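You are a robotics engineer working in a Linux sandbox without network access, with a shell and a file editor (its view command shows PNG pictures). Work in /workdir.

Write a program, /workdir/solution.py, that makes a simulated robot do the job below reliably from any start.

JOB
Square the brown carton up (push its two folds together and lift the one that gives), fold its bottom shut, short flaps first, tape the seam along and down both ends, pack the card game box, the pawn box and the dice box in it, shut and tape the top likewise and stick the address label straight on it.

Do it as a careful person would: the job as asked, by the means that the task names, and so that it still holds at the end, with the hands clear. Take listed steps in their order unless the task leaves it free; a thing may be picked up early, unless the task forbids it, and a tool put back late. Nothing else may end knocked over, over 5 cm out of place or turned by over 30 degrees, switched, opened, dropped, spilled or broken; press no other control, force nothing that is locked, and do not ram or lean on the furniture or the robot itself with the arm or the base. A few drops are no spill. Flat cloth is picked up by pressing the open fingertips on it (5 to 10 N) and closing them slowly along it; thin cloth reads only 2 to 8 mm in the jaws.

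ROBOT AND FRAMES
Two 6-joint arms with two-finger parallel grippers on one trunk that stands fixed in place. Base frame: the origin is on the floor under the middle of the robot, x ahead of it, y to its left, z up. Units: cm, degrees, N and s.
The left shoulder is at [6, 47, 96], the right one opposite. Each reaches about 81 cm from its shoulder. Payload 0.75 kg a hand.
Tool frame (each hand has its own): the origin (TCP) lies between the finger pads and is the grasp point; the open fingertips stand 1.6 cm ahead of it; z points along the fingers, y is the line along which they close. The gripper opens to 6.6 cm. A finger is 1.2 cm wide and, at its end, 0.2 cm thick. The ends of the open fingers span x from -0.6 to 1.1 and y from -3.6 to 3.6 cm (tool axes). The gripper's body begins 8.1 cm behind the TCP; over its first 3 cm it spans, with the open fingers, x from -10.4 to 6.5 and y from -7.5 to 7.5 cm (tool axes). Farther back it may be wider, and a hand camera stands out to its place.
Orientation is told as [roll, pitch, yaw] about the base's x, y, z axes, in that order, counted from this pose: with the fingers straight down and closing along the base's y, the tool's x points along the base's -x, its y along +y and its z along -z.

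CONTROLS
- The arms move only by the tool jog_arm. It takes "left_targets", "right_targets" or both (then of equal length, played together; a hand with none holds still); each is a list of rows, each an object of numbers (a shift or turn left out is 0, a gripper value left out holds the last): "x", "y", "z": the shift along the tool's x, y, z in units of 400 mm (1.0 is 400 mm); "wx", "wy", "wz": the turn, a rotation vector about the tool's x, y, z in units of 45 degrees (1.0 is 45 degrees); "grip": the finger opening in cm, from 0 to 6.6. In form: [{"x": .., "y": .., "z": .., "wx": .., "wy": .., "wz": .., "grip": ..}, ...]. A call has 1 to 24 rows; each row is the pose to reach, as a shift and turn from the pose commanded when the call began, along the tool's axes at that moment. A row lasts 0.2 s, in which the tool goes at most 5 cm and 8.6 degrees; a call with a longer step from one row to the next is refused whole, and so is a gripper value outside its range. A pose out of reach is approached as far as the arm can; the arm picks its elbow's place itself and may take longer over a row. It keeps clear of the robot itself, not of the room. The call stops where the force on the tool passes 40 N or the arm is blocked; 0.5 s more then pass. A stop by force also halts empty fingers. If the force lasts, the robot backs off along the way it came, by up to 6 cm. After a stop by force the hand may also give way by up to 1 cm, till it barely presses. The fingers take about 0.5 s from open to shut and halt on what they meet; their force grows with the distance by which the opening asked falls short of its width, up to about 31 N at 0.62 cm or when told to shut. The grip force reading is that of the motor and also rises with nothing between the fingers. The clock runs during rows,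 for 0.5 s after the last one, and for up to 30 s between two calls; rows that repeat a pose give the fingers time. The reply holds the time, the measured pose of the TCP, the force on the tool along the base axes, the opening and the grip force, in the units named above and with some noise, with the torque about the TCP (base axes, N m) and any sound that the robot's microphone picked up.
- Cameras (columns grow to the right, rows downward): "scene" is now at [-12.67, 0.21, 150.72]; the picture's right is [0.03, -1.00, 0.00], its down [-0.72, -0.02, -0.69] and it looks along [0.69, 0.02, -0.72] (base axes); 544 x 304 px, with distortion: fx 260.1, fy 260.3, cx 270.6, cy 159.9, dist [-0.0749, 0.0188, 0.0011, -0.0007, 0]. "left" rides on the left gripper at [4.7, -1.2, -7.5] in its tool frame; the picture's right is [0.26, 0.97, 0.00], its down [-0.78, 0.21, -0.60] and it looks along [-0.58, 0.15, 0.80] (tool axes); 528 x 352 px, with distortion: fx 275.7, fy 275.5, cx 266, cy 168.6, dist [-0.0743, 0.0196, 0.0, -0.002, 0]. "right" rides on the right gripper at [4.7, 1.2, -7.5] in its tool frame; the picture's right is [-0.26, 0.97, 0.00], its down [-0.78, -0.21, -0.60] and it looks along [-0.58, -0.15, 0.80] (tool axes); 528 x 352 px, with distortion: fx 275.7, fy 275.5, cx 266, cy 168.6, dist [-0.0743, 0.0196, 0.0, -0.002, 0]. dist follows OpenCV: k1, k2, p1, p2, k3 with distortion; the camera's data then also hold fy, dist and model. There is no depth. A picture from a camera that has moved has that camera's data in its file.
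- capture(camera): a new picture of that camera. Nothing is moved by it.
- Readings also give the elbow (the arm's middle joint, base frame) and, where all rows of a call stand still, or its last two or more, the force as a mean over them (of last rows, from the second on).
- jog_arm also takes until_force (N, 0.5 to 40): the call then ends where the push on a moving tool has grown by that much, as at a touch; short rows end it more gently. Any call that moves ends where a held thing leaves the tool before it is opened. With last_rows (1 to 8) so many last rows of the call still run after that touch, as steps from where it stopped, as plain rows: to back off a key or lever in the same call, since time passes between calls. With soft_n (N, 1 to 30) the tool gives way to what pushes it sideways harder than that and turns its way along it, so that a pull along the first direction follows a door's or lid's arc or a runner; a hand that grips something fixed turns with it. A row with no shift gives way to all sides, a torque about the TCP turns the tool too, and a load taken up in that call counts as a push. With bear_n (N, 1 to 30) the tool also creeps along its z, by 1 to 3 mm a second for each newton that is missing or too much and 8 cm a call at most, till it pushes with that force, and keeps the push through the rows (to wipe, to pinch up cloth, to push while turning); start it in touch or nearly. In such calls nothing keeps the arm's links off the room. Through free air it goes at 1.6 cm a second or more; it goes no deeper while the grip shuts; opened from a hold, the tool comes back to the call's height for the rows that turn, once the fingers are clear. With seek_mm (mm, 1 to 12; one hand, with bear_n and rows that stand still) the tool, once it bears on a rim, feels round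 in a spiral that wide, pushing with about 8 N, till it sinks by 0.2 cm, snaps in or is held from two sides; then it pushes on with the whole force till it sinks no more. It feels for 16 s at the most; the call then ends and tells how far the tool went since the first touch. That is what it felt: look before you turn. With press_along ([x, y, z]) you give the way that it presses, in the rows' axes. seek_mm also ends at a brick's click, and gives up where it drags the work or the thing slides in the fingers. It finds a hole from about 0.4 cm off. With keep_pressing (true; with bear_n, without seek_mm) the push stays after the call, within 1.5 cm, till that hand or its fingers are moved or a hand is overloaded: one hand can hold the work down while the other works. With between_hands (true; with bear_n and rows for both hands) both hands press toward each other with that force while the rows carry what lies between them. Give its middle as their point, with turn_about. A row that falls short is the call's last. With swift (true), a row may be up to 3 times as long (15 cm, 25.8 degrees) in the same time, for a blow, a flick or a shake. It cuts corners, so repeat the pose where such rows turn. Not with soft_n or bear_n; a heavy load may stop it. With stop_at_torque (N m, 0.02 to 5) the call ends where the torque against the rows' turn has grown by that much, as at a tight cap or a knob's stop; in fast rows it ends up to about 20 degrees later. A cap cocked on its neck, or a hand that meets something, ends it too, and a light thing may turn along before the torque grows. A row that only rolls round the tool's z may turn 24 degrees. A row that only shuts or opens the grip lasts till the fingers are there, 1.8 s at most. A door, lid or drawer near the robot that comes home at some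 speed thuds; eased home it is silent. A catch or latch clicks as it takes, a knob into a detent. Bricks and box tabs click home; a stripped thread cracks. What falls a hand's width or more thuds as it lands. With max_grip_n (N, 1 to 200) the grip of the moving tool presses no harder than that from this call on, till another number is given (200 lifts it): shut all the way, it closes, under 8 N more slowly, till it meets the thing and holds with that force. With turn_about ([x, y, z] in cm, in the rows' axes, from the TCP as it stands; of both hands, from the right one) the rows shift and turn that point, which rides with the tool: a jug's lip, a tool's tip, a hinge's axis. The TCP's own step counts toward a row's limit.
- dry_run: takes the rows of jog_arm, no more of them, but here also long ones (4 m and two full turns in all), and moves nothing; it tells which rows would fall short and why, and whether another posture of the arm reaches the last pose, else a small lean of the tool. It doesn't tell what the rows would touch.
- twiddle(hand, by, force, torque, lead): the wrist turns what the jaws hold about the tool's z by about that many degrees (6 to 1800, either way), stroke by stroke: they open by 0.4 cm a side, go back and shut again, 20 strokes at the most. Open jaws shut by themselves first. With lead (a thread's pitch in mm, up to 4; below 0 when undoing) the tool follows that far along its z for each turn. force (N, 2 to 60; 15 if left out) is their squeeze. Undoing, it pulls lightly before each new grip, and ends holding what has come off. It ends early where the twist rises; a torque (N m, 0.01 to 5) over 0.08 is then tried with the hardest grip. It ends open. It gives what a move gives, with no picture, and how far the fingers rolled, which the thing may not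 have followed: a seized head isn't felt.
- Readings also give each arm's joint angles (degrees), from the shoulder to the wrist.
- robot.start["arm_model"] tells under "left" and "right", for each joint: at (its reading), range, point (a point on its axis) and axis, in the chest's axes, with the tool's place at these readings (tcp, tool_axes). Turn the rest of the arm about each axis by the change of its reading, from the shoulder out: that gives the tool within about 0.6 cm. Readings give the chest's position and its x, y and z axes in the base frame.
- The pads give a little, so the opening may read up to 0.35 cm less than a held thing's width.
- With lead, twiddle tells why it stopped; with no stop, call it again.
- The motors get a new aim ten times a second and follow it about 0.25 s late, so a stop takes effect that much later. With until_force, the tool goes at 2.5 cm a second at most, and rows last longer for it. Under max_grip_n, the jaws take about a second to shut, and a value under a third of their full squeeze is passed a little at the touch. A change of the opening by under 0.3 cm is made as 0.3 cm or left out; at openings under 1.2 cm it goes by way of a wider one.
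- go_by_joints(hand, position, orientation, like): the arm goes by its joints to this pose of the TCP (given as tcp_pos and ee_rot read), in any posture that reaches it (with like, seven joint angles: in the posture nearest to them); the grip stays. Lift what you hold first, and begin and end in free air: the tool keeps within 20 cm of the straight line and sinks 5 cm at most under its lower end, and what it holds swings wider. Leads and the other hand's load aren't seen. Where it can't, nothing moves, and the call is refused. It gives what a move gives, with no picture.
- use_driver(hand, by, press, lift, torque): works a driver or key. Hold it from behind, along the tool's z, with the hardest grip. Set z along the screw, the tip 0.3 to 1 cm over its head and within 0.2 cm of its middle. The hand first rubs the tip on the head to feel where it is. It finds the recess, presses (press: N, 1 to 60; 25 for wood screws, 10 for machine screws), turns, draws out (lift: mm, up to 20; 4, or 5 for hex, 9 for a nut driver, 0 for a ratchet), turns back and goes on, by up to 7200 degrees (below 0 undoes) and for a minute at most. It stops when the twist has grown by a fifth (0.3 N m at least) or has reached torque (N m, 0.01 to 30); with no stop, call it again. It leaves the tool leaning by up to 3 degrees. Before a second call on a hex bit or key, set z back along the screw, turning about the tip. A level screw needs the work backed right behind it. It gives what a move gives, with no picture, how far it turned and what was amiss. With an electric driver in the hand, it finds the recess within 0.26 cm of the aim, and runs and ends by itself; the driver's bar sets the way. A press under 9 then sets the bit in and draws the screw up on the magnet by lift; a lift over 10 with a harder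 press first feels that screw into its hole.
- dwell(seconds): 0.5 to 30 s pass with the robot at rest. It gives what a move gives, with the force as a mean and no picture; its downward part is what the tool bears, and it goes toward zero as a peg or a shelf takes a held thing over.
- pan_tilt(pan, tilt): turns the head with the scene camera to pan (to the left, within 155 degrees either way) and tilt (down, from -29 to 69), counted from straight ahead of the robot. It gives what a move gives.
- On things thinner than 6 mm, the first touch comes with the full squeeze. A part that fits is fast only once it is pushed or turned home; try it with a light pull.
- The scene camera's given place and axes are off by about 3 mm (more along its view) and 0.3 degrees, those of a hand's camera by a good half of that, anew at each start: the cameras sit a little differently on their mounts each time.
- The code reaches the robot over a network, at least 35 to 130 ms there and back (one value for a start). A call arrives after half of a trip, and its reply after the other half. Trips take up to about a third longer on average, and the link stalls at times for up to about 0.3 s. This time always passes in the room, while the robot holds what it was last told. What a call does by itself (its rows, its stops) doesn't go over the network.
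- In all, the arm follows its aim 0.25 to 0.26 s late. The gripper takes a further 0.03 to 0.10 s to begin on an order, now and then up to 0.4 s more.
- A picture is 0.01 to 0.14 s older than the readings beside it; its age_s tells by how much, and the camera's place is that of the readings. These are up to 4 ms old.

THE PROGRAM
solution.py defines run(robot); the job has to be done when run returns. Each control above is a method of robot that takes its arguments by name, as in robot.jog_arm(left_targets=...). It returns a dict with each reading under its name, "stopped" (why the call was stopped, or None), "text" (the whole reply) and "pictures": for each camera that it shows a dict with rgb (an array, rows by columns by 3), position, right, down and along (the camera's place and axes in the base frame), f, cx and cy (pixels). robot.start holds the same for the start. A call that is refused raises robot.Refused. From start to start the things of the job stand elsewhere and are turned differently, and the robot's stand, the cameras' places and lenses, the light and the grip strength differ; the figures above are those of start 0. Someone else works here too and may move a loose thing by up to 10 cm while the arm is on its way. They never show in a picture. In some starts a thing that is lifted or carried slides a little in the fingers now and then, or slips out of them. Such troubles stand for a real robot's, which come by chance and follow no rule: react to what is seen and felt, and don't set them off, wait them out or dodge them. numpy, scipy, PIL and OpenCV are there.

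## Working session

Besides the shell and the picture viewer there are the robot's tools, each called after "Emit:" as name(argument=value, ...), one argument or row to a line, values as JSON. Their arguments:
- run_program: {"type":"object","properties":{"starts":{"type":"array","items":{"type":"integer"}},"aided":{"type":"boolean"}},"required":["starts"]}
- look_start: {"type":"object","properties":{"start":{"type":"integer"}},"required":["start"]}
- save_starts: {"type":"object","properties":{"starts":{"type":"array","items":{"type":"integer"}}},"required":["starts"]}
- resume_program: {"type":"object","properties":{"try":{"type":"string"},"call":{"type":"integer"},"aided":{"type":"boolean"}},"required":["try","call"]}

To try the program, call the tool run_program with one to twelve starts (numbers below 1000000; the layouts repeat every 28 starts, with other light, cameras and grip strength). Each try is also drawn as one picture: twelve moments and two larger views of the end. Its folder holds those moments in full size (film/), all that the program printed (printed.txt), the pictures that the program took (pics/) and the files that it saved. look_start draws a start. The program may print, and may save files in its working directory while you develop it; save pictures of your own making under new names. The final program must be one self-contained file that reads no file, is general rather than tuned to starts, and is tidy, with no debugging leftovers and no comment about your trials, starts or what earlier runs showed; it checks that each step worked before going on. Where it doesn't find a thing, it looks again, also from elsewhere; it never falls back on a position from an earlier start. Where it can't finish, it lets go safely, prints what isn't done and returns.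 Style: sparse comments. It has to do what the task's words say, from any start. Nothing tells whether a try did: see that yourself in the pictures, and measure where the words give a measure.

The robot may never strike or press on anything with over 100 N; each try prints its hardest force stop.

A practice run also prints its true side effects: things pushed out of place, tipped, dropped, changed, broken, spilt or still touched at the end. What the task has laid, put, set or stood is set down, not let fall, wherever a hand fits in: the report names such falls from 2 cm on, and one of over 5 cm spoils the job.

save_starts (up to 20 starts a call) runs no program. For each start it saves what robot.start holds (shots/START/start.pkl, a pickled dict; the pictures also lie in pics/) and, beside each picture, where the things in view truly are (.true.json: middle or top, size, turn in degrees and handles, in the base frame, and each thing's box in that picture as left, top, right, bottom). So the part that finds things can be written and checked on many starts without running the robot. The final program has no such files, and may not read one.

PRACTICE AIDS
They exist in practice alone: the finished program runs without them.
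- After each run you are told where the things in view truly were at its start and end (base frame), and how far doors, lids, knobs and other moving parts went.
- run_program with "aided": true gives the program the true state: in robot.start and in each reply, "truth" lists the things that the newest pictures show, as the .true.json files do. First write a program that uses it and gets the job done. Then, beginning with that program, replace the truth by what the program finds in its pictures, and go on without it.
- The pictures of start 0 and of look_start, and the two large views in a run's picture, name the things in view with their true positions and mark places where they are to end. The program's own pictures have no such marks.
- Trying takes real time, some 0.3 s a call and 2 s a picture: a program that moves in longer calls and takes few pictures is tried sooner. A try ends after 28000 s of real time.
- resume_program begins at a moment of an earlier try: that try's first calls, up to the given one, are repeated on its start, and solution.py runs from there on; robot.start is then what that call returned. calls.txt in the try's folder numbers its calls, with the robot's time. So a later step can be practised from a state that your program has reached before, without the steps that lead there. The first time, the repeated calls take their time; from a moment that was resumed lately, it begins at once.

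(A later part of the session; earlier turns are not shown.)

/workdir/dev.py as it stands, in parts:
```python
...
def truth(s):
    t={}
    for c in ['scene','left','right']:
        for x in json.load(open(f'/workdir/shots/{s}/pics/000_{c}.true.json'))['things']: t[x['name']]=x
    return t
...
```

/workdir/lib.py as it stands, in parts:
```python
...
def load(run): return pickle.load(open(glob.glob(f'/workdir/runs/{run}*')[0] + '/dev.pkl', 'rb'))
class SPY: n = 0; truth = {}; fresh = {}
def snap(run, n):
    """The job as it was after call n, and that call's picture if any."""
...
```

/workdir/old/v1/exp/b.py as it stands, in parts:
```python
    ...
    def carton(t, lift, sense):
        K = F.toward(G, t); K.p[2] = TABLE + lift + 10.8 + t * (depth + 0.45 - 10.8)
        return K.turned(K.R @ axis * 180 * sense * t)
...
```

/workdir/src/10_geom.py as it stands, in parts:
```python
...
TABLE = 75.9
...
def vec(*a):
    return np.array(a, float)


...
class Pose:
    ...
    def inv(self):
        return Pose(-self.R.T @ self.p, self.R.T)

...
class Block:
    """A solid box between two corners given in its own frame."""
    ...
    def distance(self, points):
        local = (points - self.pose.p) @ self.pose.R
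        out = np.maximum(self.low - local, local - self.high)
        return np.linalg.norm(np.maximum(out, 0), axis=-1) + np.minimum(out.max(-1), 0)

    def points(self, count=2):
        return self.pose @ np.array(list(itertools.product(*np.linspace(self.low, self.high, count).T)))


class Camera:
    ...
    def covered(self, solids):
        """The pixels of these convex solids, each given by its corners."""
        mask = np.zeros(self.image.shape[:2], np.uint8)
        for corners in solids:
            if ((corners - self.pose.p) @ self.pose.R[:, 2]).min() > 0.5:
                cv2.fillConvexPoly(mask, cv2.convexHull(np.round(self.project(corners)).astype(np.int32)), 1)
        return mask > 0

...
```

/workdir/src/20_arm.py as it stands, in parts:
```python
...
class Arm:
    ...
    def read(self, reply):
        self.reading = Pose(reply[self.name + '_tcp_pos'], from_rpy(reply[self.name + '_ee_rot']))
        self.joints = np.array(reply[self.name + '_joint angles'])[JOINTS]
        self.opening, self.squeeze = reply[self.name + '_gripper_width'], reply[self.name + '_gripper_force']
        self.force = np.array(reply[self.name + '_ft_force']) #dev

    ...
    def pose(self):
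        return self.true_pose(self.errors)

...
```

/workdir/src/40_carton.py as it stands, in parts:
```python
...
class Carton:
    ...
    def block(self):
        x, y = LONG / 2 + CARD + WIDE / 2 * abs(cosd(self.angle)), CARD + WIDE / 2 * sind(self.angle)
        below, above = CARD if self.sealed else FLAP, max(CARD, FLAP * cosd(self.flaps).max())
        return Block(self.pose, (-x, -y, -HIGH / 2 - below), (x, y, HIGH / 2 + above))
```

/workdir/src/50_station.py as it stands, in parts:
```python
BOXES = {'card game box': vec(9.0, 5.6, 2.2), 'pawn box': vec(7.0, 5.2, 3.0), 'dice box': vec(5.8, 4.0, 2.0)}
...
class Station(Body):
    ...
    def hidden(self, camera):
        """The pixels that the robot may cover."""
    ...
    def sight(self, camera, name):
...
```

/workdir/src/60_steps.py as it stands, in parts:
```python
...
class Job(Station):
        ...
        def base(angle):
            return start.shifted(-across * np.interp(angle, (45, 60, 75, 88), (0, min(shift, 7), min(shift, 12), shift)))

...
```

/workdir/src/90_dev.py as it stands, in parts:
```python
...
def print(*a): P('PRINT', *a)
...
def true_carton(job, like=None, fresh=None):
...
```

Emit:
run_program(
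  starts=[14,15,18,19],
  aided=true,
)

```text
start 14: the program ran to its end; ended at 916 s after 547 calls; force stops 0; side effects: none; picture: runs/073_start14/film.png
truly, at the start (base frame, cm): card game box middle [38.0, 4.1, 77.0], turned -23.0 degrees; brown carton inside top [42.5, -14.4, 84.2], turned -97.0 degrees; pawn box middle [54.1, 0.4, 77.4], turned 136.0 degrees; dice box middle [32.2, 16.8, 76.9], turned 32.0 degrees; address label middle [58.3, 11.8, 83.4], turned -97.0 degrees; brown carton back bottom flap middle [35.9, -29.7, 77.0], turned to 0.0 degrees (shut 90.0, open 0.0); brown carton back wall middle [45.0, -30.8, 77.0], turned to 178.0 degrees (shut 90.0, open 0.0); packing board middle [45.1, -22.4, 75.4], turned -97.0 degrees; brown carton front bottom flap middle [37.8, -13.8, 76.1], turned to 0.0 degrees (shut 90.0, open 0.0); brown carton left bottom flap middle [38.6, -10.9, 76.7], turned to 0.0 degrees (shut 90.0, open 0.0); brown carton left wall middle [47.2, -11.9, 76.7], turned to 2.0 degrees (shut 90.0, open 0.0); brown carton back top flap middle [54.0, -31.9, 77.0], turned to 0.0 degrees (shut 90.0, open 0.0); brown carton front top flap middle [56.0, -16.0, 76.1], turned to 0.0 degrees (shut 90.0, open 0.0); brown carton left top flap middle [55.9, -13.0, 76.7], turned to 0.0 degrees (shut 90.0, open 0.0); label feeder middle [60.8, 11.5, 79.6], turned -97.0 degrees; blue tape gun middle [40.7, -53.7, 78.8], turned 3.0 degrees
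truly, at the end (base frame, cm): brown carton middle [38.7, -20.1, 81.1], turned 149.0 degrees; address label middle [44.7, -10.4, 86.4], turned -121.0 degrees; blue tape gun middle [41.5, -53.8, 78.8], turned 4.0 degrees
truly, parts that move: brown carton back bottom flap turns from 90 (shut) to 0 (open) degrees: 0 at the start, -2.5 to 90.4 on the way, 90 at the end; brown carton back wall turns from 90 (shut) to 0 (open) degrees: 178 at the start, 45 to 178 on the way, 87.9 at the end; brown carton front bottom flap turns from 90 (shut) to 0 (open) degrees: 0 at the start, 0 to 90.4 on the way, 90 at the end; brown carton left bottom flap turns from 90 (shut) to 0 (open) degrees: 0 at the start, 0 to 157 on the way, 89.8 at the end; brown carton left wall turns from 90 (shut) to 0 (open) degrees: 2 at the start, 2 to 135 on the way, 92.1 at the end; brown carton back top flap turns from 90 (shut) to 0 (open) degrees: 0 at the start, -1.6 to 90.4 on the way, 90.4 at the end; brown carton front top flap turns from 90 (shut) to 0 (open) degrees: 0 at the start, -4.4 to 90.4 on the way, 90.3 at the end; brown carton left top flap turns from 90 (shut) to 0 (open) degrees: 0 at the start, 0 to 155.8 on the way, 94.6 at the end

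start 15: the program ran to its end; ended at 1204 s after 696 calls; force stops 0; side effects: none; picture: runs/073_start15/film.png
truly, at the start (base frame, cm): brown carton middle [44.2, -1.5, 76.1], turned -80.0 degrees; card game box middle [30.9, 13.9, 77.0], turned -77.0 degrees; brown carton inside top [39.8, -2.3, 84.2], turned -80.0 degrees; pawn box middle [39.7, 26.7, 77.4], turned -65.0 degrees; dice box middle [28.3, 30.5, 76.9], turned 56.0 degrees; address label middle [50.4, 27.4, 83.4], turned -80.0 degrees; label feeder middle [52.9, 27.9, 79.6], turned -80.0 degrees; brown carton front bottom flap middle [35.2, -3.1, 76.1], turned to 0.0 degrees (shut 90.0, open 0.0); brown carton left bottom flap middle [35.1, -0.1, 76.7], turned to 0.0 degrees (shut 90.0, open 0.0); brown carton back bottom flap middle [37.9, -18.9, 77.0], turned to 0.0 degrees (shut 90.0, open 0.0); brown carton left wall middle [43.7, 1.4, 76.7], turned to 2.0 degrees (shut 90.0, open 0.0); brown carton back wall middle [46.9, -17.3, 77.0], turned to 178.0 degrees (shut 90.0, open 0.0); packing board middle [47.5, -9.1, 75.4], turned -80.0 degrees; brown carton left top flap middle [52.3, 2.9, 76.7], turned to 0.0 degrees (shut 90.0, open 0.0); brown carton front top flap middle [53.2, 0.0, 76.1], turned to 0.0 degrees (shut 90.0, open 0.0); brown carton back top flap middle [55.9, -15.8, 77.0], turned to 0.0 degrees (shut 90.0, open 0.0)
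truly, at the end (base frame, cm): brown carton middle [38.3, -19.9, 81.1], turned 149.0 degrees; address label middle [44.4, -9.8, 86.5], turned -121.0 degrees; brown carton front top flap middle [40.4, -16.4, 86.2], turned to 90.4 degrees (shut 90.0, open 0.0)
truly, parts that move: brown carton front bottom flap turns from 90 (shut) to 0 (open) degrees: 0 at the start, 0 to 90.5 on the way, 90 at the end; brown carton left bottom flap turns from 90 (shut) to 0 (open) degrees: 0 at the start, 0 to 159.3 on the way, 89.8 at the end; brown carton back bottom flap turns from 90 (shut) to 0 (open) degrees: 0 at the start, -2.5 to 90.5 on the way, 90.1 at the end; brown carton left wall turns from 90 (shut) to 0 (open) degrees: 2 at the start, 2 to 135 on the way, 92 at the end; brown carton back wall turns from 90 (shut) to 0 (open) degrees: 178 at the start, 45 to 178 on the way, 88 at the end; brown carton left top flap turns from 90 (shut) to 0 (open) degrees: 0 at the start, 0 to 158.9 on the way, 96.5 at the end; brown carton front top flap turns from 90 (shut) to 0 (open) degrees: 0 at the start, -3.5 to 90.5 on the way, 90.4 at the end; brown carton back top flap turns from 90 (shut) to 0 (open) degrees: 0 at the start, -1.6 to 90.5 on the way, 90.5 at the end

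start 18: the program ran to its end; ended at 940 s after 554 calls; force stops 0; side effects: none; picture: runs/073_start18/film.png
truly, at the start (base frame, cm): card game box middle [42.5, 4.5, 77.0], turned -122.0 degrees; brown carton inside top [45.3, -15.1, 84.2], turned -98.0 degrees; pawn box middle [53.1, 19.2, 77.4], turned 13.0 degrees; dice box middle [40.4, 19.2, 76.9], turned -101.0 degrees; address label middle [64.5, 9.9, 83.4], turned -98.0 degrees; brown carton back bottom flap middle [38.4, -30.2, 77.0], turned to 0.0 degrees (shut 90.0, open 0.0); brown carton front bottom flap middle [40.7, -14.4, 76.1], turned to 0.0 degrees (shut 90.0, open 0.0); brown carton left bottom flap middle [41.5, -11.5, 76.7], turned to 0.0 degrees (shut 90.0, open 0.0); brown carton back wall middle [47.4, -31.5, 77.0], turned to 178.0 degrees (shut 90.0, open 0.0); packing board middle [50.5, -23.9, 75.4], turned -98.0 degrees; brown carton left wall middle [50.1, -12.7, 76.7], turned to 2.0 degrees (shut 90.0, open 0.0); brown carton back top flap middle [56.4, -32.8, 77.0], turned to 0.0 degrees (shut 90.0, open 0.0); brown carton front top flap middle [58.7, -17.0, 76.1], turned to 0.0 degrees (shut 90.0, open 0.0); brown carton left top flap middle [58.8, -14.0, 76.7], turned to 0.0 degrees (shut 90.0, open 0.0); blue tape gun middle [45.4, -55.1, 78.8], turned 2.0 degrees; label feeder middle [67.1, 9.6, 79.6], turned -98.0 degrees
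truly, at the end (base frame, cm): brown carton middle [38.3, -20.5, 81.1], turned 148.0 degrees; address label middle [44.6, -10.9, 86.4], turned -121.0 degrees; blue tape gun middle [46.1, -54.9, 78.8], turned 2.0 degrees; brown carton front top flap middle [40.5, -17.0, 86.2], turned to 90.3 degrees (shut 90.0, open 0.0)
truly, parts that move: brown carton back bottom flap turns from 90 (shut) to 0 (open) degrees: 0 at the start, -2.7 to 90.5 on the way, 90.1 at the end; brown carton front bottom flap turns from 90 (shut) to 0 (open) degrees: 0 at the start, 0 to 90.4 on the way, 90.1 at the end; brown carton left bottom flap turns from 90 (shut) to 0 (open) degrees: 0 at the start, 0 to 160.7 on the way, 89.8 at the end; brown carton back wall turns from 90 (shut) to 0 (open) degrees: 178 at the start, 45 to 178 on the way, 87.9 at the end; brown carton left wall turns from 90 (shut) to 0 (open) degrees: 2 at the start, 2 to 135 on the way, 92 at the end; brown carton back top flap turns from 90 (shut) to 0 (open) degrees: 0 at the start, -0.7 to 90.5 on the way, 90.4 at the end; brown carton front top flap turns from 90 (shut) to 0 (open) degrees: 0 at the start, -4.7 to 90.5 on the way, 90.3 at the end; brown carton left top flap turns from 90 (shut) to 0 (open) degrees: 0 at the start, 0 to 158.4 on the way, 96.2 at the end

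start 19: the program ran to its end; ended at 710 s after 415 calls; force stops 0; side effects: swap pawns was dropped, not set down; pawn box was let fall 8 cm into its place; picture: runs/073_start19/film.png
truly, at the start (base frame, cm): brown carton middle [48.1, -0.5, 76.1], turned -91.0 degrees; card game box middle [37.9, 17.2, 77.0], turned -88.0 degrees; brown carton inside top [43.6, -0.4, 84.2], turned -91.0 degrees; pawn box middle [49.5, 28.3, 77.4], turned -63.0 degrees; dice box middle [35.3, 30.3, 76.9], turned 22.0 degrees; address label middle [59.6, 26.7, 83.4], turned -91.0 degrees; brown carton back bottom flap middle [38.6, -16.3, 77.0], turned to 0.0 degrees (shut 90.0, open 0.0); brown carton front bottom flap middle [38.9, -0.3, 76.1], turned to 0.0 degrees (shut 90.0, open 0.0); brown carton left bottom flap middle [39.4, 2.7, 76.7], turned to 0.0 degrees (shut 90.0, open 0.0); brown carton back wall middle [47.7, -16.5, 77.0], turned to 178.0 degrees (shut 90.0, open 0.0); packing board middle [49.9, -8.6, 75.4], turned -91.0 degrees; brown carton left wall middle [48.1, 2.5, 76.7], turned to 2.0 degrees (shut 90.0, open 0.0); label feeder middle [62.2, 26.7, 79.6], turned -91.0 degrees; brown carton back top flap middle [56.9, -16.7, 77.0], turned to 0.0 degrees (shut 90.0, open 0.0); brown carton front top flap middle [57.2, -0.7, 76.1], turned to 0.0 degrees (shut 90.0, open 0.0); brown carton left top flap middle [56.9, 2.3, 76.7], turned to 0.0 degrees (shut 90.0, open 0.0)
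truly, at the end (base frame, cm): brown carton middle [34.4, -19.5, 81.1], turned 90.0 degrees; pawn box middle [37.3, 1.5, 77.4], turned -178.0 degrees; dice box middle [36.0, 3.5, 80.9], turned -38.0 degrees; address label middle [59.6, 26.8, 83.4], turned -91.0 degrees; brown carton right top flap middle [42.6, -8.7, 89.9], turned to -0.0 degrees (shut 90.0, open 0.0); brown carton right wall middle [42.7, -8.7, 81.1], turned to 92.1 degrees (shut 90.0, open 0.0); brown carton front top flap middle [34.3, -19.5, 90.3], turned to -1.2 degrees (shut 90.0, open 0.0); packing board middle [49.9, -8.6, 75.4], turned -91.0 degrees; brown carton back top flap middle [50.9, -20.2, 90.3], turned to -1.4 degrees (shut 90.0, open 0.0); brown carton back wall middle [50.8, -20.2, 81.1], turned to 87.9 degrees (shut 90.0, open 0.0); brown carton left top flap middle [42.6, -30.9, 89.9], turned to 1.1 degrees (shut 90.0, open 0.0); brown carton left wall middle [42.6, -31.0, 81.1], turned to 92.1 degrees (shut 90.0, open 0.0); label feeder middle [62.2, 26.7, 79.6], turned -91.0 degrees
truly, parts that move: brown carton back bottom flap turns from 90 (shut) to 0 (open) degrees: 0 at the start, -2.4 to 90.4 on the way, 90.3 at the end; brown carton front bottom flap turns from 90 (shut) to 0 (open) degrees: 0 at the start, 0 to 90.4 on the way, 90.2 at the end; brown carton left bottom flap turns from 90 (shut) to 0 (open) degrees: 0 at the start, 0 to 157.3 on the way, 90 at the end; brown carton back wall turns from 90 (shut) to 0 (open) degrees: 178 at the start, 45 to 178 on the way, 87.9 at the end; brown carton left wall turns from 90 (shut) to 0 (open) degrees: 2 at the start, 2 to 135 on the way, 92.1 at the end; brown carton back top flap turns from 90 (shut) to 0 (open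) degrees: 0 at the start, -1.4 to 3.1 on the way, -1.4 at the end; brown carton front top flap turns from 90 (shut) to 0 (open) degrees: 0 at the start, -2.7 to 1.2 on the way, -1.2 at the end; brown carton left top flap turns from 90 (shut) to 0 (open) degrees: 0 at the start, 0 to 2.9 on the way, 1.1 at the end
```

```bash
cd /workdir; cat > lqq <<'E'
#!/bin/bash
for d in runs/$1_start*; do ./lq $(basename $d) | grep -v "G roller\|C?\|real time\|^$\|shift\|\] top f\|boxes c\|address label" | sed -E 's/(far|near) (f\S+) sk\S+ sl\S+ (y\S+)/\1 \2 \3/' | grep -v "\] \(far f4.8 y-0.3\|near f5.4 y0.0\)" | cut -c1-170; done
E
chmod +x lqq; ./lqq 073; grep -h -A1 "l tip.* 9[45]\.[0-9]\].*w 6\|l tip.* 8[67]\.[0-9]\].*w 6" runs/073*/log.txt | grep "l tip" | tr -s ' ' | cut -c1-110
```

```text
runs/073_start14
[18] see pawn box q0.97 err [0.2 -0] -4 
[255] pawn box relay right [34 3 75.9] 55.0 [0 -30 -0] [-0.5 0 2.29]
[419] see tape gun q0.86 err [-0.5 -0.1] -1 
[542] ALL DONE
lowest carton quality 0.69
runs/073_start15
[18] see pawn box q0.95 err [0.1 -0.3] -4 
[18] see dice box q0.95 err [-0.2 -0.5] 0 
[62] see [42 -13.9 89] yaw -57.3 th 92.8 [35 35 0 0] q0.78 err [-0.4 -0.3] 3.0 th+3 [-1 -3 -0 0]
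[72] see [42.3 -13.8 89] yaw -57.6 th 91.7 [66 60 0 0] q0.91 err [-0.3 -0.3] 2.7 th+2 [-0 -5 -0 0]
[179] SOUND heard: snap, rip
[224] PRINT the tape has not stuck all along; trying again
[224] at seal tape lay_tape run stick
[248] see tape gun q0.89 err [0.1 0.6] 1 
[253] see tape gun q0.88 err [-0.3 0.5] 1 
[603] SOUND heard: rip, snap, rip
[689] ALL DONE
lowest carton quality 0.66
runs/073_start18
[452] SOUND heard: snap, rip, snap, rip
[475] SOUND heard: rip, snap, rip
[553] ALL DONE
lowest carton quality 0.74
runs/073_start19
[18] see pawn box q0.96 err [0.2 0] -5 
[26] PRINT the fold slipped off the fingers; trying again
[26] at square_up press
[38] PRINT the fold slipped off the fingers; trying again
[38] at square_up press
[50] PRINT the fold slipped off the fingers; trying again
[50] at square_up press
[58] see [45.4 3.5 77.1] yaw 83.2 z [0.99 -0.12 0] th 5.7 [0 0 0 0] q0.94 err [-0.9 -0.2] -1.7 th+4 [-0 0 -0 0]
[158] gun (-4, 0)
[161] gun (-4, 0)
[344] at pack put_in enter reach travel jump
[353] inside 653
[372] see dice box q0.87 err [2.9 0.5] 8 
[372] PRINT the dice box has moved; trying again
[372] at pack put_in pick confirm
[378] see dice box q0.97 err [1.8 0] -1 
[380] see dice box q0.86 err [1.7 0.1] 6 
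[384] see dice box q0.75 err [2 1.9] -34 
[384] PRINT the dice box has moved; trying again
[384] at pack put_in pick confirm
[393] see dice box q0.66 err [1.7 -0.3] -44 
[395] see dice box q0.71 err [5 -0.5] -38 
[395] PRINT the dice box has moved; trying again
[395] at pack put_in pick confirm
[401] see dice box q0.66 err [1.6 -0.3] -44 
[403] see dice box q0.70 err [4.8 -0.6] -38 
[403] PRINT the dice box has moved; trying again
[403] at pack put_in pick confirm
[409] see dice box q0.65 err [1.5 -0.3] -44 
[411] see dice box q0.71 err [5.1 -0.4] -37 
[411] PRINT the dice box has moved; trying again
[411] at pack put_in pick confirm
[412] Traceback (most recent call last):
@insist @pack @put_in @pick @confirm <run_path>.Failed: the dice box has moved
During handling of the above exception, another exception occurred:
@run @experiment @insist @TROUBLE RuntimeError: enough
lowest carton quality 0.79
[113] l tip [ 36.7 -13.8 94.9] miss [ 0.3 -0.2 0.2 -0.1 0.3 0.4] F [ 4. -6.7 13. ] w 6.59
[411] l tip [ 38. -12.2 87.2] miss [ 0.1 -0.3 0.4 0.2 0.3 0.4] F [ 5.1 -6.3 11.2] w 6.59
[116] l tip [ 38. -11.8 94.9] miss [ 0.5 -0.2 0.1 -0. 0.3 0.3] F [ 4.6 -5.4 11.6] w 6.6
[243] l tip [ 39.7 -12.1 94.8] miss [ 0.2 -0.3 0.7 0.5 0.6 0.3] F [ 5.9 -5.5 12.8] w 6.6
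[115] l tip [ 38.3 -11.1 94.8] miss [ 0.5 -0.1 0.6 0.3 0.5 0.2] F [ 5.1 -6.2 11.9] w 6.59
[429] l tip [ 38. -12.1 86.9] miss [ 0.5 -0.1 0.1 0.4 0.4 0.2] F [ 5.8 -6.9 10.3] w 6.59
[155] l tip [ 38.8 -11.9 94.7] miss [ 0.5 -0.3 0.6 0.3 0.5 0.1] F [ 5.4 -6.9 10.3] w 6.61
```

```bash
cd /workdir && ./lg 073_start19 | sed 's/np.float64//g' | awk -F'[][]' '($2>=19 && $2<=70) || ($2>=335 && $2<=362)' | cut -c1-170;  grep -a "^\[344\]\|^\[343\]" runs/073_start19/log.txt | cut -c1-250; python3 -c "
from lib import *
print([(k,v[0]) for k,v in load('073_start19')['pics'].items() if 335<k<362 or 18<k<66])"
```

```text
[19] see [47.9 -8 76.8] yaw 88.6 z [1 -0.02 0] th 3.6 [0 0 0 0] q0.99 
[19] shift 16.91 lean (0, 0)
[22] see [47.8 -8 76.9] yaw 88.4 z [1 -0.03 0] th 4.4 [0 0 0 0] q0.99 err [-0.5 -0.1] -0.4 th+2 [0 0 0 0]
[25] l tip [43.2 7.7 77.2] miss [-2 0 -3.3 -2.6 -4.1 1] F [-2.2 2.9 1.5] w 0.0
[25] r tip [43.4 -19.6 79.3] miss [2.7 -0.5 2.5 -1.6 3.9 0.6] F [0.7 1.3 -3.5] w 6.61
[26] C [47.9 -5.4 76.5] yaw 87.7 z [1 -0.04 -0] th 2.0 [0 -0 0 -0]
[26] PRINT the fold slipped off the fingers; trying again
[26] at square_up press
[31] see [47.5 -4.6 77] yaw 85.2 z [1 -0.08 0] th 4.9 [0 0 0 0] q0.99 
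[31] shift 20.25 lean (0, 5)
[34] see [47.4 -4.7 77] yaw 85.1 z [1 -0.08 0] th 4.9 [0 0 0 0] q0.99 err [-0.5 -0] -0.7 th+3 [0 0 -0 0]
[37] l tip [44.8 11.4 77.3] miss [-2 -0.3 -2.7 -1.9 -3.8 1] F [-2.4 7.8 9] w 0.0
[37] r tip [42.5 -17.2 78.9] miss [2.2 -0.4 1.4 -1.2 2.8 0.2] F [0.8 -6.1 -5.9] w 6.61
[38] C [47.7 -1.9 77.4] yaw 84.8 z [1 -0.09 -0] th 2.0 [0 -0 0 -0]
[38] PRINT the fold slipped off the fingers; trying again
[38] at square_up press
[43] see [46.7 0.9 76.8] yaw 87.5 z [1 -0.04 0] th 3.3 [0 0 0 0] q1.00 
[43] shift 25.79 lean (15, 0)
[46] see [46.5 0.7 76.8] yaw 86.8 z [1 -0.06 0] th 3.9 [0 0 0 0] q0.98 err [-0.5 -0.3] -0.6 th+2 [-0 0 -0 0]
[49] l tip [43.5 16.9 77.2] miss [-1.8 -0.2 -2.6 -1.4 -3.8 1] F [-3.5 8.7 9.8] w 0.0
[49] r tip [41.9 -11.9 78.6] miss [2.4 0.3 0.8 -1.6 2.6 -0.1] F [-0.5 -8.5 -5.4] w 6.61
[50] C [46.4 3.5 77.4] yaw 85.6 z [1 -0.08 0] th 2.0 [0 -0 0 -0]
[50] PRINT the fold slipped off the fingers; trying again
[50] at square_up press
[55] see [45.5 3.7 77] yaw 84.3 z [0.99 -0.1 0] th 5.2 [0 0 0 0] q0.92 
[55] shift 28.48 lean (15, 0)
[58] see [45.4 3.5 77.1] yaw 83.2 z [0.99 -0.12 0] th 5.7 [0 0 0 0] q0.94 err [-0.9 -0.2] -1.7 th+4 [-0 0 -0 0]
[61] l tip [44.6 23.1 76.2] miss [-0.6 0.5 0.5 -0.3 -0.5 0] F [-1.4 20.1 -0.7] w 0.0
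[61] r tip [41 -11.5 78] miss [0.2 0.9 -0.4 -0.5 0.2 -0.7] F [-4 -22.4 -2.6] w 6.61
[62] C [46.3 3.7 77.1] yaw 84.7 z [1 -0.09 -0] th 6.1 [0 -0 0 0]
[63] l tip [44.6 23 76.3] miss [-0.6 0.5 0.3 -0.2 -0.6 0] F [2.3 17 -3.5] w 0.0
[63] r tip [41.2 -11.2 80.3] miss [0.7 0.6 -0.6 -0.3 0 -0.4] F [-6.2 -22.9 0.1] w 6.61
[64] C [46.4 3.8 78.3] yaw 84.9 z [1 -0.09 -0] th 14.3 [1 -0 0 0]
[336] see pawn box q0.97 err [-0.1 0] 0 
[340] see pawn box q0.76 err [-0.1 -0.3] 0 
[342] r tip [36.9 3.4 76.6] miss [-0.1 0.2 0 0 -0.1 -0.2] F [2 2.6 2.5] w 5.1
[344] STOPPED go_by_joints stopped (right hand): the held thing left the tool; the commanded pose is now the measured one
[344] PRINT the right arm was stopped: stopped (right hand): the held thing left the tool; the commanded pose is now the measured one; trying again
[344] at pack put_in enter reach travel jump
[351] see [43.1 -19.3 81.2] yaw -90.3 th 92.4 [0 0 0 0] q0.98 err [0.2 -0.2] -0.4 th+0 [-1 0 1 1]
[353] inside 653
[353] boxes c [-0.5 4.6 1.8] 6/0 p [-22.3 -5.9 1.5] 2/0
[355] dice box relay left [37 3 75.9] 25.0 [0 0 -0] [-0 0 1.9]
[357] see dice box q0.92 err [-0.1 -0.1] 0 
[361] see dice box q0.88 err [-0.1 -0] 0 
[344] STOPPED go_by_joints stopped (right hand): the held thing left the tool; the commanded pose is now the measured one
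[344] PRINT the right arm was stopped: stopped (right hand): the held thing left the tool; the commanded pose is now the measured one; trying again
[344]    at pack put_in enter reach travel jump
[(19, 'scene'), (22, 'scene'), (26, 'scene'), (27, 'scene'), (31, 'scene'), (34, 'scene'), (38, 'scene'), (39, 'scene'), (43, 'scene'), (46, 'scene'), (50, 'scene'), (51, 'scene'), (55, 'scene'), (58, 'scene'), (62, 'scene'), (64, 'scene'), (336, 'right'), (340, 'right'), (345, 'scene'), (351, 'scene'), (353, 'right'), (355, 'scene'), (357, 'left'), (361, 'left')]
```

```bash
cd /workdir && cat > tmp/t.py <<'E'
from lib import *
for run in ['068_start3','068_start4','068_start5','070_start7','070_start8','070_start16','070_start17','072_start9','072_start10','072_start11','072_start12','073_start14','073_start15','073_start18','073_start19']:
    d=load(run); L=d['log']
    for k,e in enumerate(L):
        if 'press' in e['fn'] and 'square_up' in e['fn'] and 'press' not in L[k-1]['fn'] and 'watch_carton' in L[k-2]['fn']:
            out=[]
            for x in L[k-1:k+2]:
                j,_=snap(run,x['n']); a=j.left; m=a.pose@(1.6*Z)-a.goal@(1.6*Z); out.append(f"z{(a.pose@vec(-.55,0,1.6))[2]-TABLE:.2f}/{(a.pose@vec(.55,0,1.6))[2]-TABLE:.2f} d({m[0]:.1f},{m[1]:.1f}) Fz{a.force[2]:.0f}")
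            j,_=snap(run,L[k-2]['n']); t=true_carton(j,j.carton); j2,_=snap(run,L[k-1]['n'])
            print(run[-7:],e['n'],*out,'true gap',round((t.base.inv()@j2.left.pose@vec(-.55,0,1.6))[1]-11,1),'ez',j.left.errors[14].round(2))
E
python3 -c "exec(open('tmp/t.py').read())"
```

```text
_start3 24 z0.68/0.29 d(0.1,0.0) Fz3 z0.65/0.26 d(-0.1,-0.3) Fz6 z0.69/0.29 d(0.0,-0.3) Fz2 true gap 1.0 ez 0.02
_start4 24 z0.55/0.14 d(-0.1,-0.1) Fz3 z0.46/0.04 d(-0.2,-0.2) Fz5 z0.50/0.09 d(-0.1,-0.2) Fz1 true gap 1.1 ez -0.0
_start5 24 z0.49/0.13 d(-0.1,0.1) Fz4 z0.47/0.10 d(-0.4,-0.3) Fz5 z0.49/0.12 d(-0.3,-0.4) Fz2 true gap 1.4 ez -0.04
_start7 24 z0.69/0.27 d(0.1,0.2) Fz4 z0.70/0.28 d(0.3,-0.2) Fz6 z0.71/0.29 d(0.3,-0.2) Fz0 true gap 1.5 ez -0.04
_start8 24 z0.39/-0.02 d(-0.0,0.2) Fz2 z0.40/-0.02 d(-0.2,-0.2) Fz4 z0.46/0.05 d(-0.1,-0.3) Fz0 true gap 1.2 ez -0.05
start16 24 z0.64/0.23 d(0.1,-0.1) Fz4 z0.63/0.20 d(0.0,-0.4) Fz6 z0.62/0.20 d(0.1,-0.3) Fz3 true gap 1.3 ez -0.0
start17 24 z0.63/0.22 d(0.1,0.1) Fz2 z0.65/0.23 d(-0.3,-0.3) Fz5 z0.64/0.22 d(-0.2,-0.3) Fz0 true gap 1.3 ez 0.03
_start9 24 z0.53/0.13 d(0.1,0.0) Fz2 z0.27/-0.13 d(-0.3,-0.3) Fz3 z0.49/0.09 d(-0.2,-0.4) Fz0 true gap 0.9 ez -0.0
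start10 24 z0.54/0.13 d(-0.1,-0.0) Fz3 z0.57/0.15 d(-0.2,-0.4) Fz5 z0.64/0.22 d(-0.1,-0.5) Fz1 true gap 1.3 ez 0.03
start11 24 z0.64/0.23 d(0.1,0.2) Fz3 z0.65/0.23 d(-0.3,-0.4) Fz4 z0.69/0.27 d(-0.3,-0.4) Fz0 true gap 1.3 ez 0.02
start12 24 z0.55/0.14 d(-0.1,-0.2) Fz2 z0.55/0.13 d(-0.1,-0.3) Fz4 z0.54/0.12 d(0.0,-0.2) Fz0 true gap 1.1 ez -0.02
start14 24 z0.61/0.21 d(0.2,0.0) Fz5 z0.62/0.21 d(-0.1,-0.4) Fz2 z0.66/0.25 d(-0.1,-0.4) Fz-0 true gap 1.3 ez 0.03
start15 24 z0.56/0.14 d(0.1,0.2) Fz5 z0.56/0.13 d(0.1,-0.3) Fz7 z0.56/0.14 d(0.1,-0.3) Fz0 true gap 0.9 ez -0.0
start18 24 z0.43/0.06 d(0.0,0.2) Fz3 z0.46/0.08 d(-0.3,-0.5) Fz3 z0.54/0.16 d(-0.0,-0.5) Fz-1 true gap 1.3 ez -0.01
start19 24 z0.45/0.04 d(0.0,0.0) Fz3 z1.02/0.59 d(-0.3,-0.9) Fz7 z1.50/1.05 d(-2.7,-4.1) Fz2 true gap 1.2 ez -0.05
start19 36 z0.55/0.15 d(-0.2,0.1) Fz2 z1.06/0.63 d(-0.3,-1.1) Fz9 z1.59/1.14 d(-1.9,-3.9) Fz9 true gap 1.3 ez -0.05
start19 48 z0.52/0.11 d(-0.1,0.0) Fz2 z1.17/0.73 d(0.1,-1.2) Fz11 z1.56/1.12 d(-1.4,-3.8) Fz10 true gap 1.2 ez -0.05
start19 60 z0.46/0.05 d(0.0,-0.0) Fz1 z0.50/0.08 d(-0.3,-0.5) Fz4 z0.51/0.09 d(-0.3,-0.5) Fz-1 true gap 1.2 ez -0.05
```

```bash
cd /workdir && cat > tmp/t.py <<'E'
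from lib import *
for run in ['068_start3','068_start4','068_start5','070_start8','070_start16','070_start17','072_start9','072_start10','072_start11','073_start14','073_start15','073_start18','073_start19']:
    d=load(run); out=[]
    for e in d['log']:
        if e['call']=='capture' and 'shows_inside' in e['fn']:
            j,camera=snap(run,e['n'])
            inside = camera.covered([Block(j.carton.pose, (-10, -7.5, 0), (10, 7.5, 0)).points()])
            inside &= (camera.image.max(-1) > 45) & ~j.hidden(camera)
            s=[]
            for name in BOXES:
                c=j.sight(camera,name).coarse[inside]; t=j.carton.block().distance(np.array(SPY.truth[name]['centre']))<0
                s.append(f"{'*' if t else ''}{(c>-0.9).sum()}/{(c>0).sum()}")
            out.append(' '.join(s))
    print(run[-7:],' | '.join(out))
E
python3 -c "exec(open('tmp/t.py').read())"; ./pic 3 0.8 073_start19:345 073_start19:353 073_start19:355
```

```text
_start3 *1148/323 0/0 0/0 | *1487/377 *2199/1924 7/0 | *1180/392 *86/17 *2374/2203
_start4 *1273/54 852/0 0/0 | *1780/1334 *2157/1764 107/0 | *1741/1270 *346/180 *2434/2221
_start5 *1646/649 0/0 0/0 | *1423/970 *1635/1468 87/6 | *1551/1003 *324/207 *2210/2022
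_start8 *3679/2629 0/0 0/0 | *2030/1258 *2098/1731 53/0 | *950/281 *14/0 *2287/2120
start16 *3736/1314 826/0 0/0 | *2553/1764 *2607/2451 102/0 | *2498/1789 *594/530 *2497/2297
start17 *3146/2195 0/0 0/0 | *1808/1264 *1857/1547 114/5 | *2505/214 *1655/1085 51/0 | *4877/1928 *2765/1821 38/0 | *1953/1334 *429/293 *2419/2200
_start9 *3603/2426 0/0 0/0 | *1332/429 *1822/1647 10/0 | *1369/450 *149/114 *2337/2186
start10 *3761/2945 0/0 0/0 | *2410/1707 *1969/1821 68/0 | *2503/1816 *452/381 *2398/2217
start11 *3417/2294 0/0 0/0 | *2296/1224 *1861/1633 55/0 | *2188/1246 *395/255 *2175/1978
start14 *2564/1583 0/0 0/0 | *2883/866 *1627/1441 5/0 | *2029/1291 *451/324 *2160/2026
start15 *3635/2810 0/0 1/0 | *2010/1563 *2494/2291 119/0 | *2068/1602 *407/284 *2521/2310
start18 *3090/1792 294/149 1/0 | *2324/857 *1863/1460 6/0 | *1342/857 *276/125 *2280/2049
start19 *3312/1047 347/0 0/0 | *2947/409 653/0 0/0
```

View /workdir/tmp/m.png

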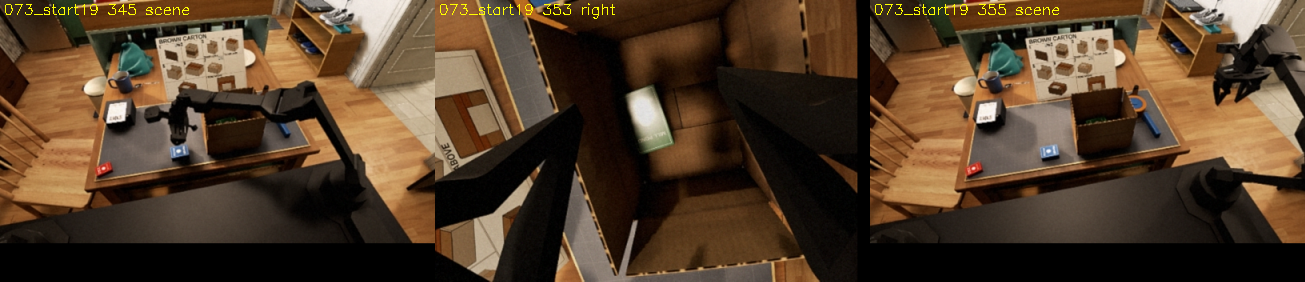

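```bash
cd /workdir && ./lg 073_start15 | sed 's/np.float64//g' | awk -F'[][]' '($2>=116 && $2<=232)' | cut -c1-200; grep -a "\] far\|\] top\|\] near" runs/073_start15/log.txt | sed -n 2,3p | cut -c1-1900;  ./lg 073_start18 | awk -F'[][]' '($2>=440 && $2<=480)' | cut -c1-260
```

```text
[116] l tip [38 -11.8 94.9] miss [0.5 -0.2 0.1 -0 0.3 0.3] F [4.6 -5.4 11.6] w 6.6
[118] see [42.8 -15.2 89] yaw -30.6 th 91.1 [94 94 90 90] q0.85 err [-0.2 -0.2] 1.2 th+3 [-3 -4 -0 -0]
[119] gun (0, 0)
[121] see tape gun q0.89 err [0.2 0] 0 
[121] gun (0, 0)
[124] see tape gun q0.86 err [0.2 0.1] 0 
[126] r tip [49.1 -43.8 76.9] miss [-0.3 0.4 0.6 -0.2 -0.1 -0.2] F [-0.1 0.6 1.2] w 2.21
[131] G roller [-0 -0.3 0.1] turn [-1 1 -0] 2.18
[139] far f4.8 sk6 sl0.0 y-0.3 (12.5,-0.6,-4.5) (12.4,-0.1,-4.5)R (12.3,-0.3,-1.5)R
[156] top f4.8 sk0 sl0.3 y0.0 (8.5,-0.1,1.5)R (8.4,-0.6,1.6) (6.2,-0.4,1.5)R (3.2,-0.3,1.5)R (0.6,-0.4,1.5)R (-2.1,-0.3,1.5)R (-4.7,-0.5,1.5)R (-7.3,-0.5,1.6)R (-9.2,-0.1,1.5)R
[179] SOUND heard: snap, rip
[215] SOUND heard: snap
[216] G roller [0.1 -2.2 0.3] turn [3 1 -6] 2.28
[224] PRINT the tape has not stuck all along; trying again
[224] at seal tape lay_tape run stick
[229] scores [(4552.0), (4490.0), (4489.0), (4531.0), (4537.0)]
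[229] see [43.7 -15.5 89] yaw -30.1 th 90.4 [94 94 63 90] q0.94 err [-0 -0.2] 0.5 th+3 [-3 -4 -28 -0]
[232] see [43.6 -15.4 89] yaw -30.4 th 91.0 [94 94 63 90] q0.94 err [-0.1 -0.2] 0.5 th+3 [-3 -4 -28 -0]
[156] top f4.8 sk0 sl0.3 y0.0 (8.5,-0.1,1.5)R (8.4,-0.6,1.6) (6.2,-0.4,1.5)R (3.2,-0.3,1.5)R (0.6,-0.4,1.5)R (-2.1,-0.3,1.5)R (-4.7,-0.5,1.5)R (-7.3,-0.5,1.6)R (-9.2,-0.1,1.5)R
[268] far f4.8 sk7 sl0.0 y-0.3 (-12.4,-0.7,-1.4) (-12.5,-0.8,-2.2) (-12.4,-0.5,-3.3) (-12.5,-1.0,-4.2) (-12.3,-1.8,-4.5) (-12.4,-1.8,-4.6) (-12.3,-2.0,-4.7) (-12.3,-2.0,-4.7) (-12.2,-0.3,-4.7) (-12.4,-0.2,-4.8)S (-12.3,-0.0,-7.5) (-12.3,0.1,-7.7) (-12.3,-0.0,-7.7) (-12.3,-1.2,-5.0) (-12.3,-1.2,-5.0) (-12.2,-1.0,-7.7) (-12.3,-1.1,-7.9) (-12.2,-1.1,-7.9) (-12.2,0.6,-4.8) (-12.1,0.6,-4.8) (-12.2,0.7,-7.6) (-12.2,0.7,-7.9) (-12.1,0.6,-7.9) (-12.0,-2.3,-4.7) (-12.0,-2.1,-4.4) (-11.9,-2.2,-7.6) (-12.1,-2.2,-7.9) (-12.0,-2.1,-7.8) (-12.0,1.4,-4.6) (-12.1,1.4,-4.7) (-12.0,1.5,-7.5) (-12.1,1.3,-7.7) (-12.1,1.3,-7.8) (12.3,-0.3,-4.5) (12.1,0.4,-4.4)R (12.3,-0.3,-1.5)R
[444] G roller [0.4 -0.2 -0.9] turn [2 3 -0] 2.18
[452] SOUND heard: snap, rip, snap, rip
[452] far f4.8 sk5 sl0.0 y-0.3 (-18.8,-0.1,2.4)S (12.6,0.4,-4.8) (12.5,0.7,-4.9)R (12.6,0.6,-2.1)S
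[467] top f4.8 sk0 sl0.3 y0.0 (8.9,0.8,1.5)R (8.7,0.1,1.5)R (6.3,0.2,1.5)R (3.5,0.5,1.4)R (0.8,0.7,1.5)R (-1.9,0.5,1.5)R (-4.4,0.4,1.4)R (-6.8,0.6,1.5)R (-8.7,0.2,1.3)R
[475] SOUND heard: rip, snap, rip
[475] near f5.4 sk0 sl-0.4 y0.0 (-12.6,0.1,-1.4) (-12.6,0.2,-1.8)R (-12.6,-0.2,-5.2)R
[478] SOUND heard: snap
[480] G roller [0.3 -1.1 -0.6] turn [-0 2 -3] 2.22
```

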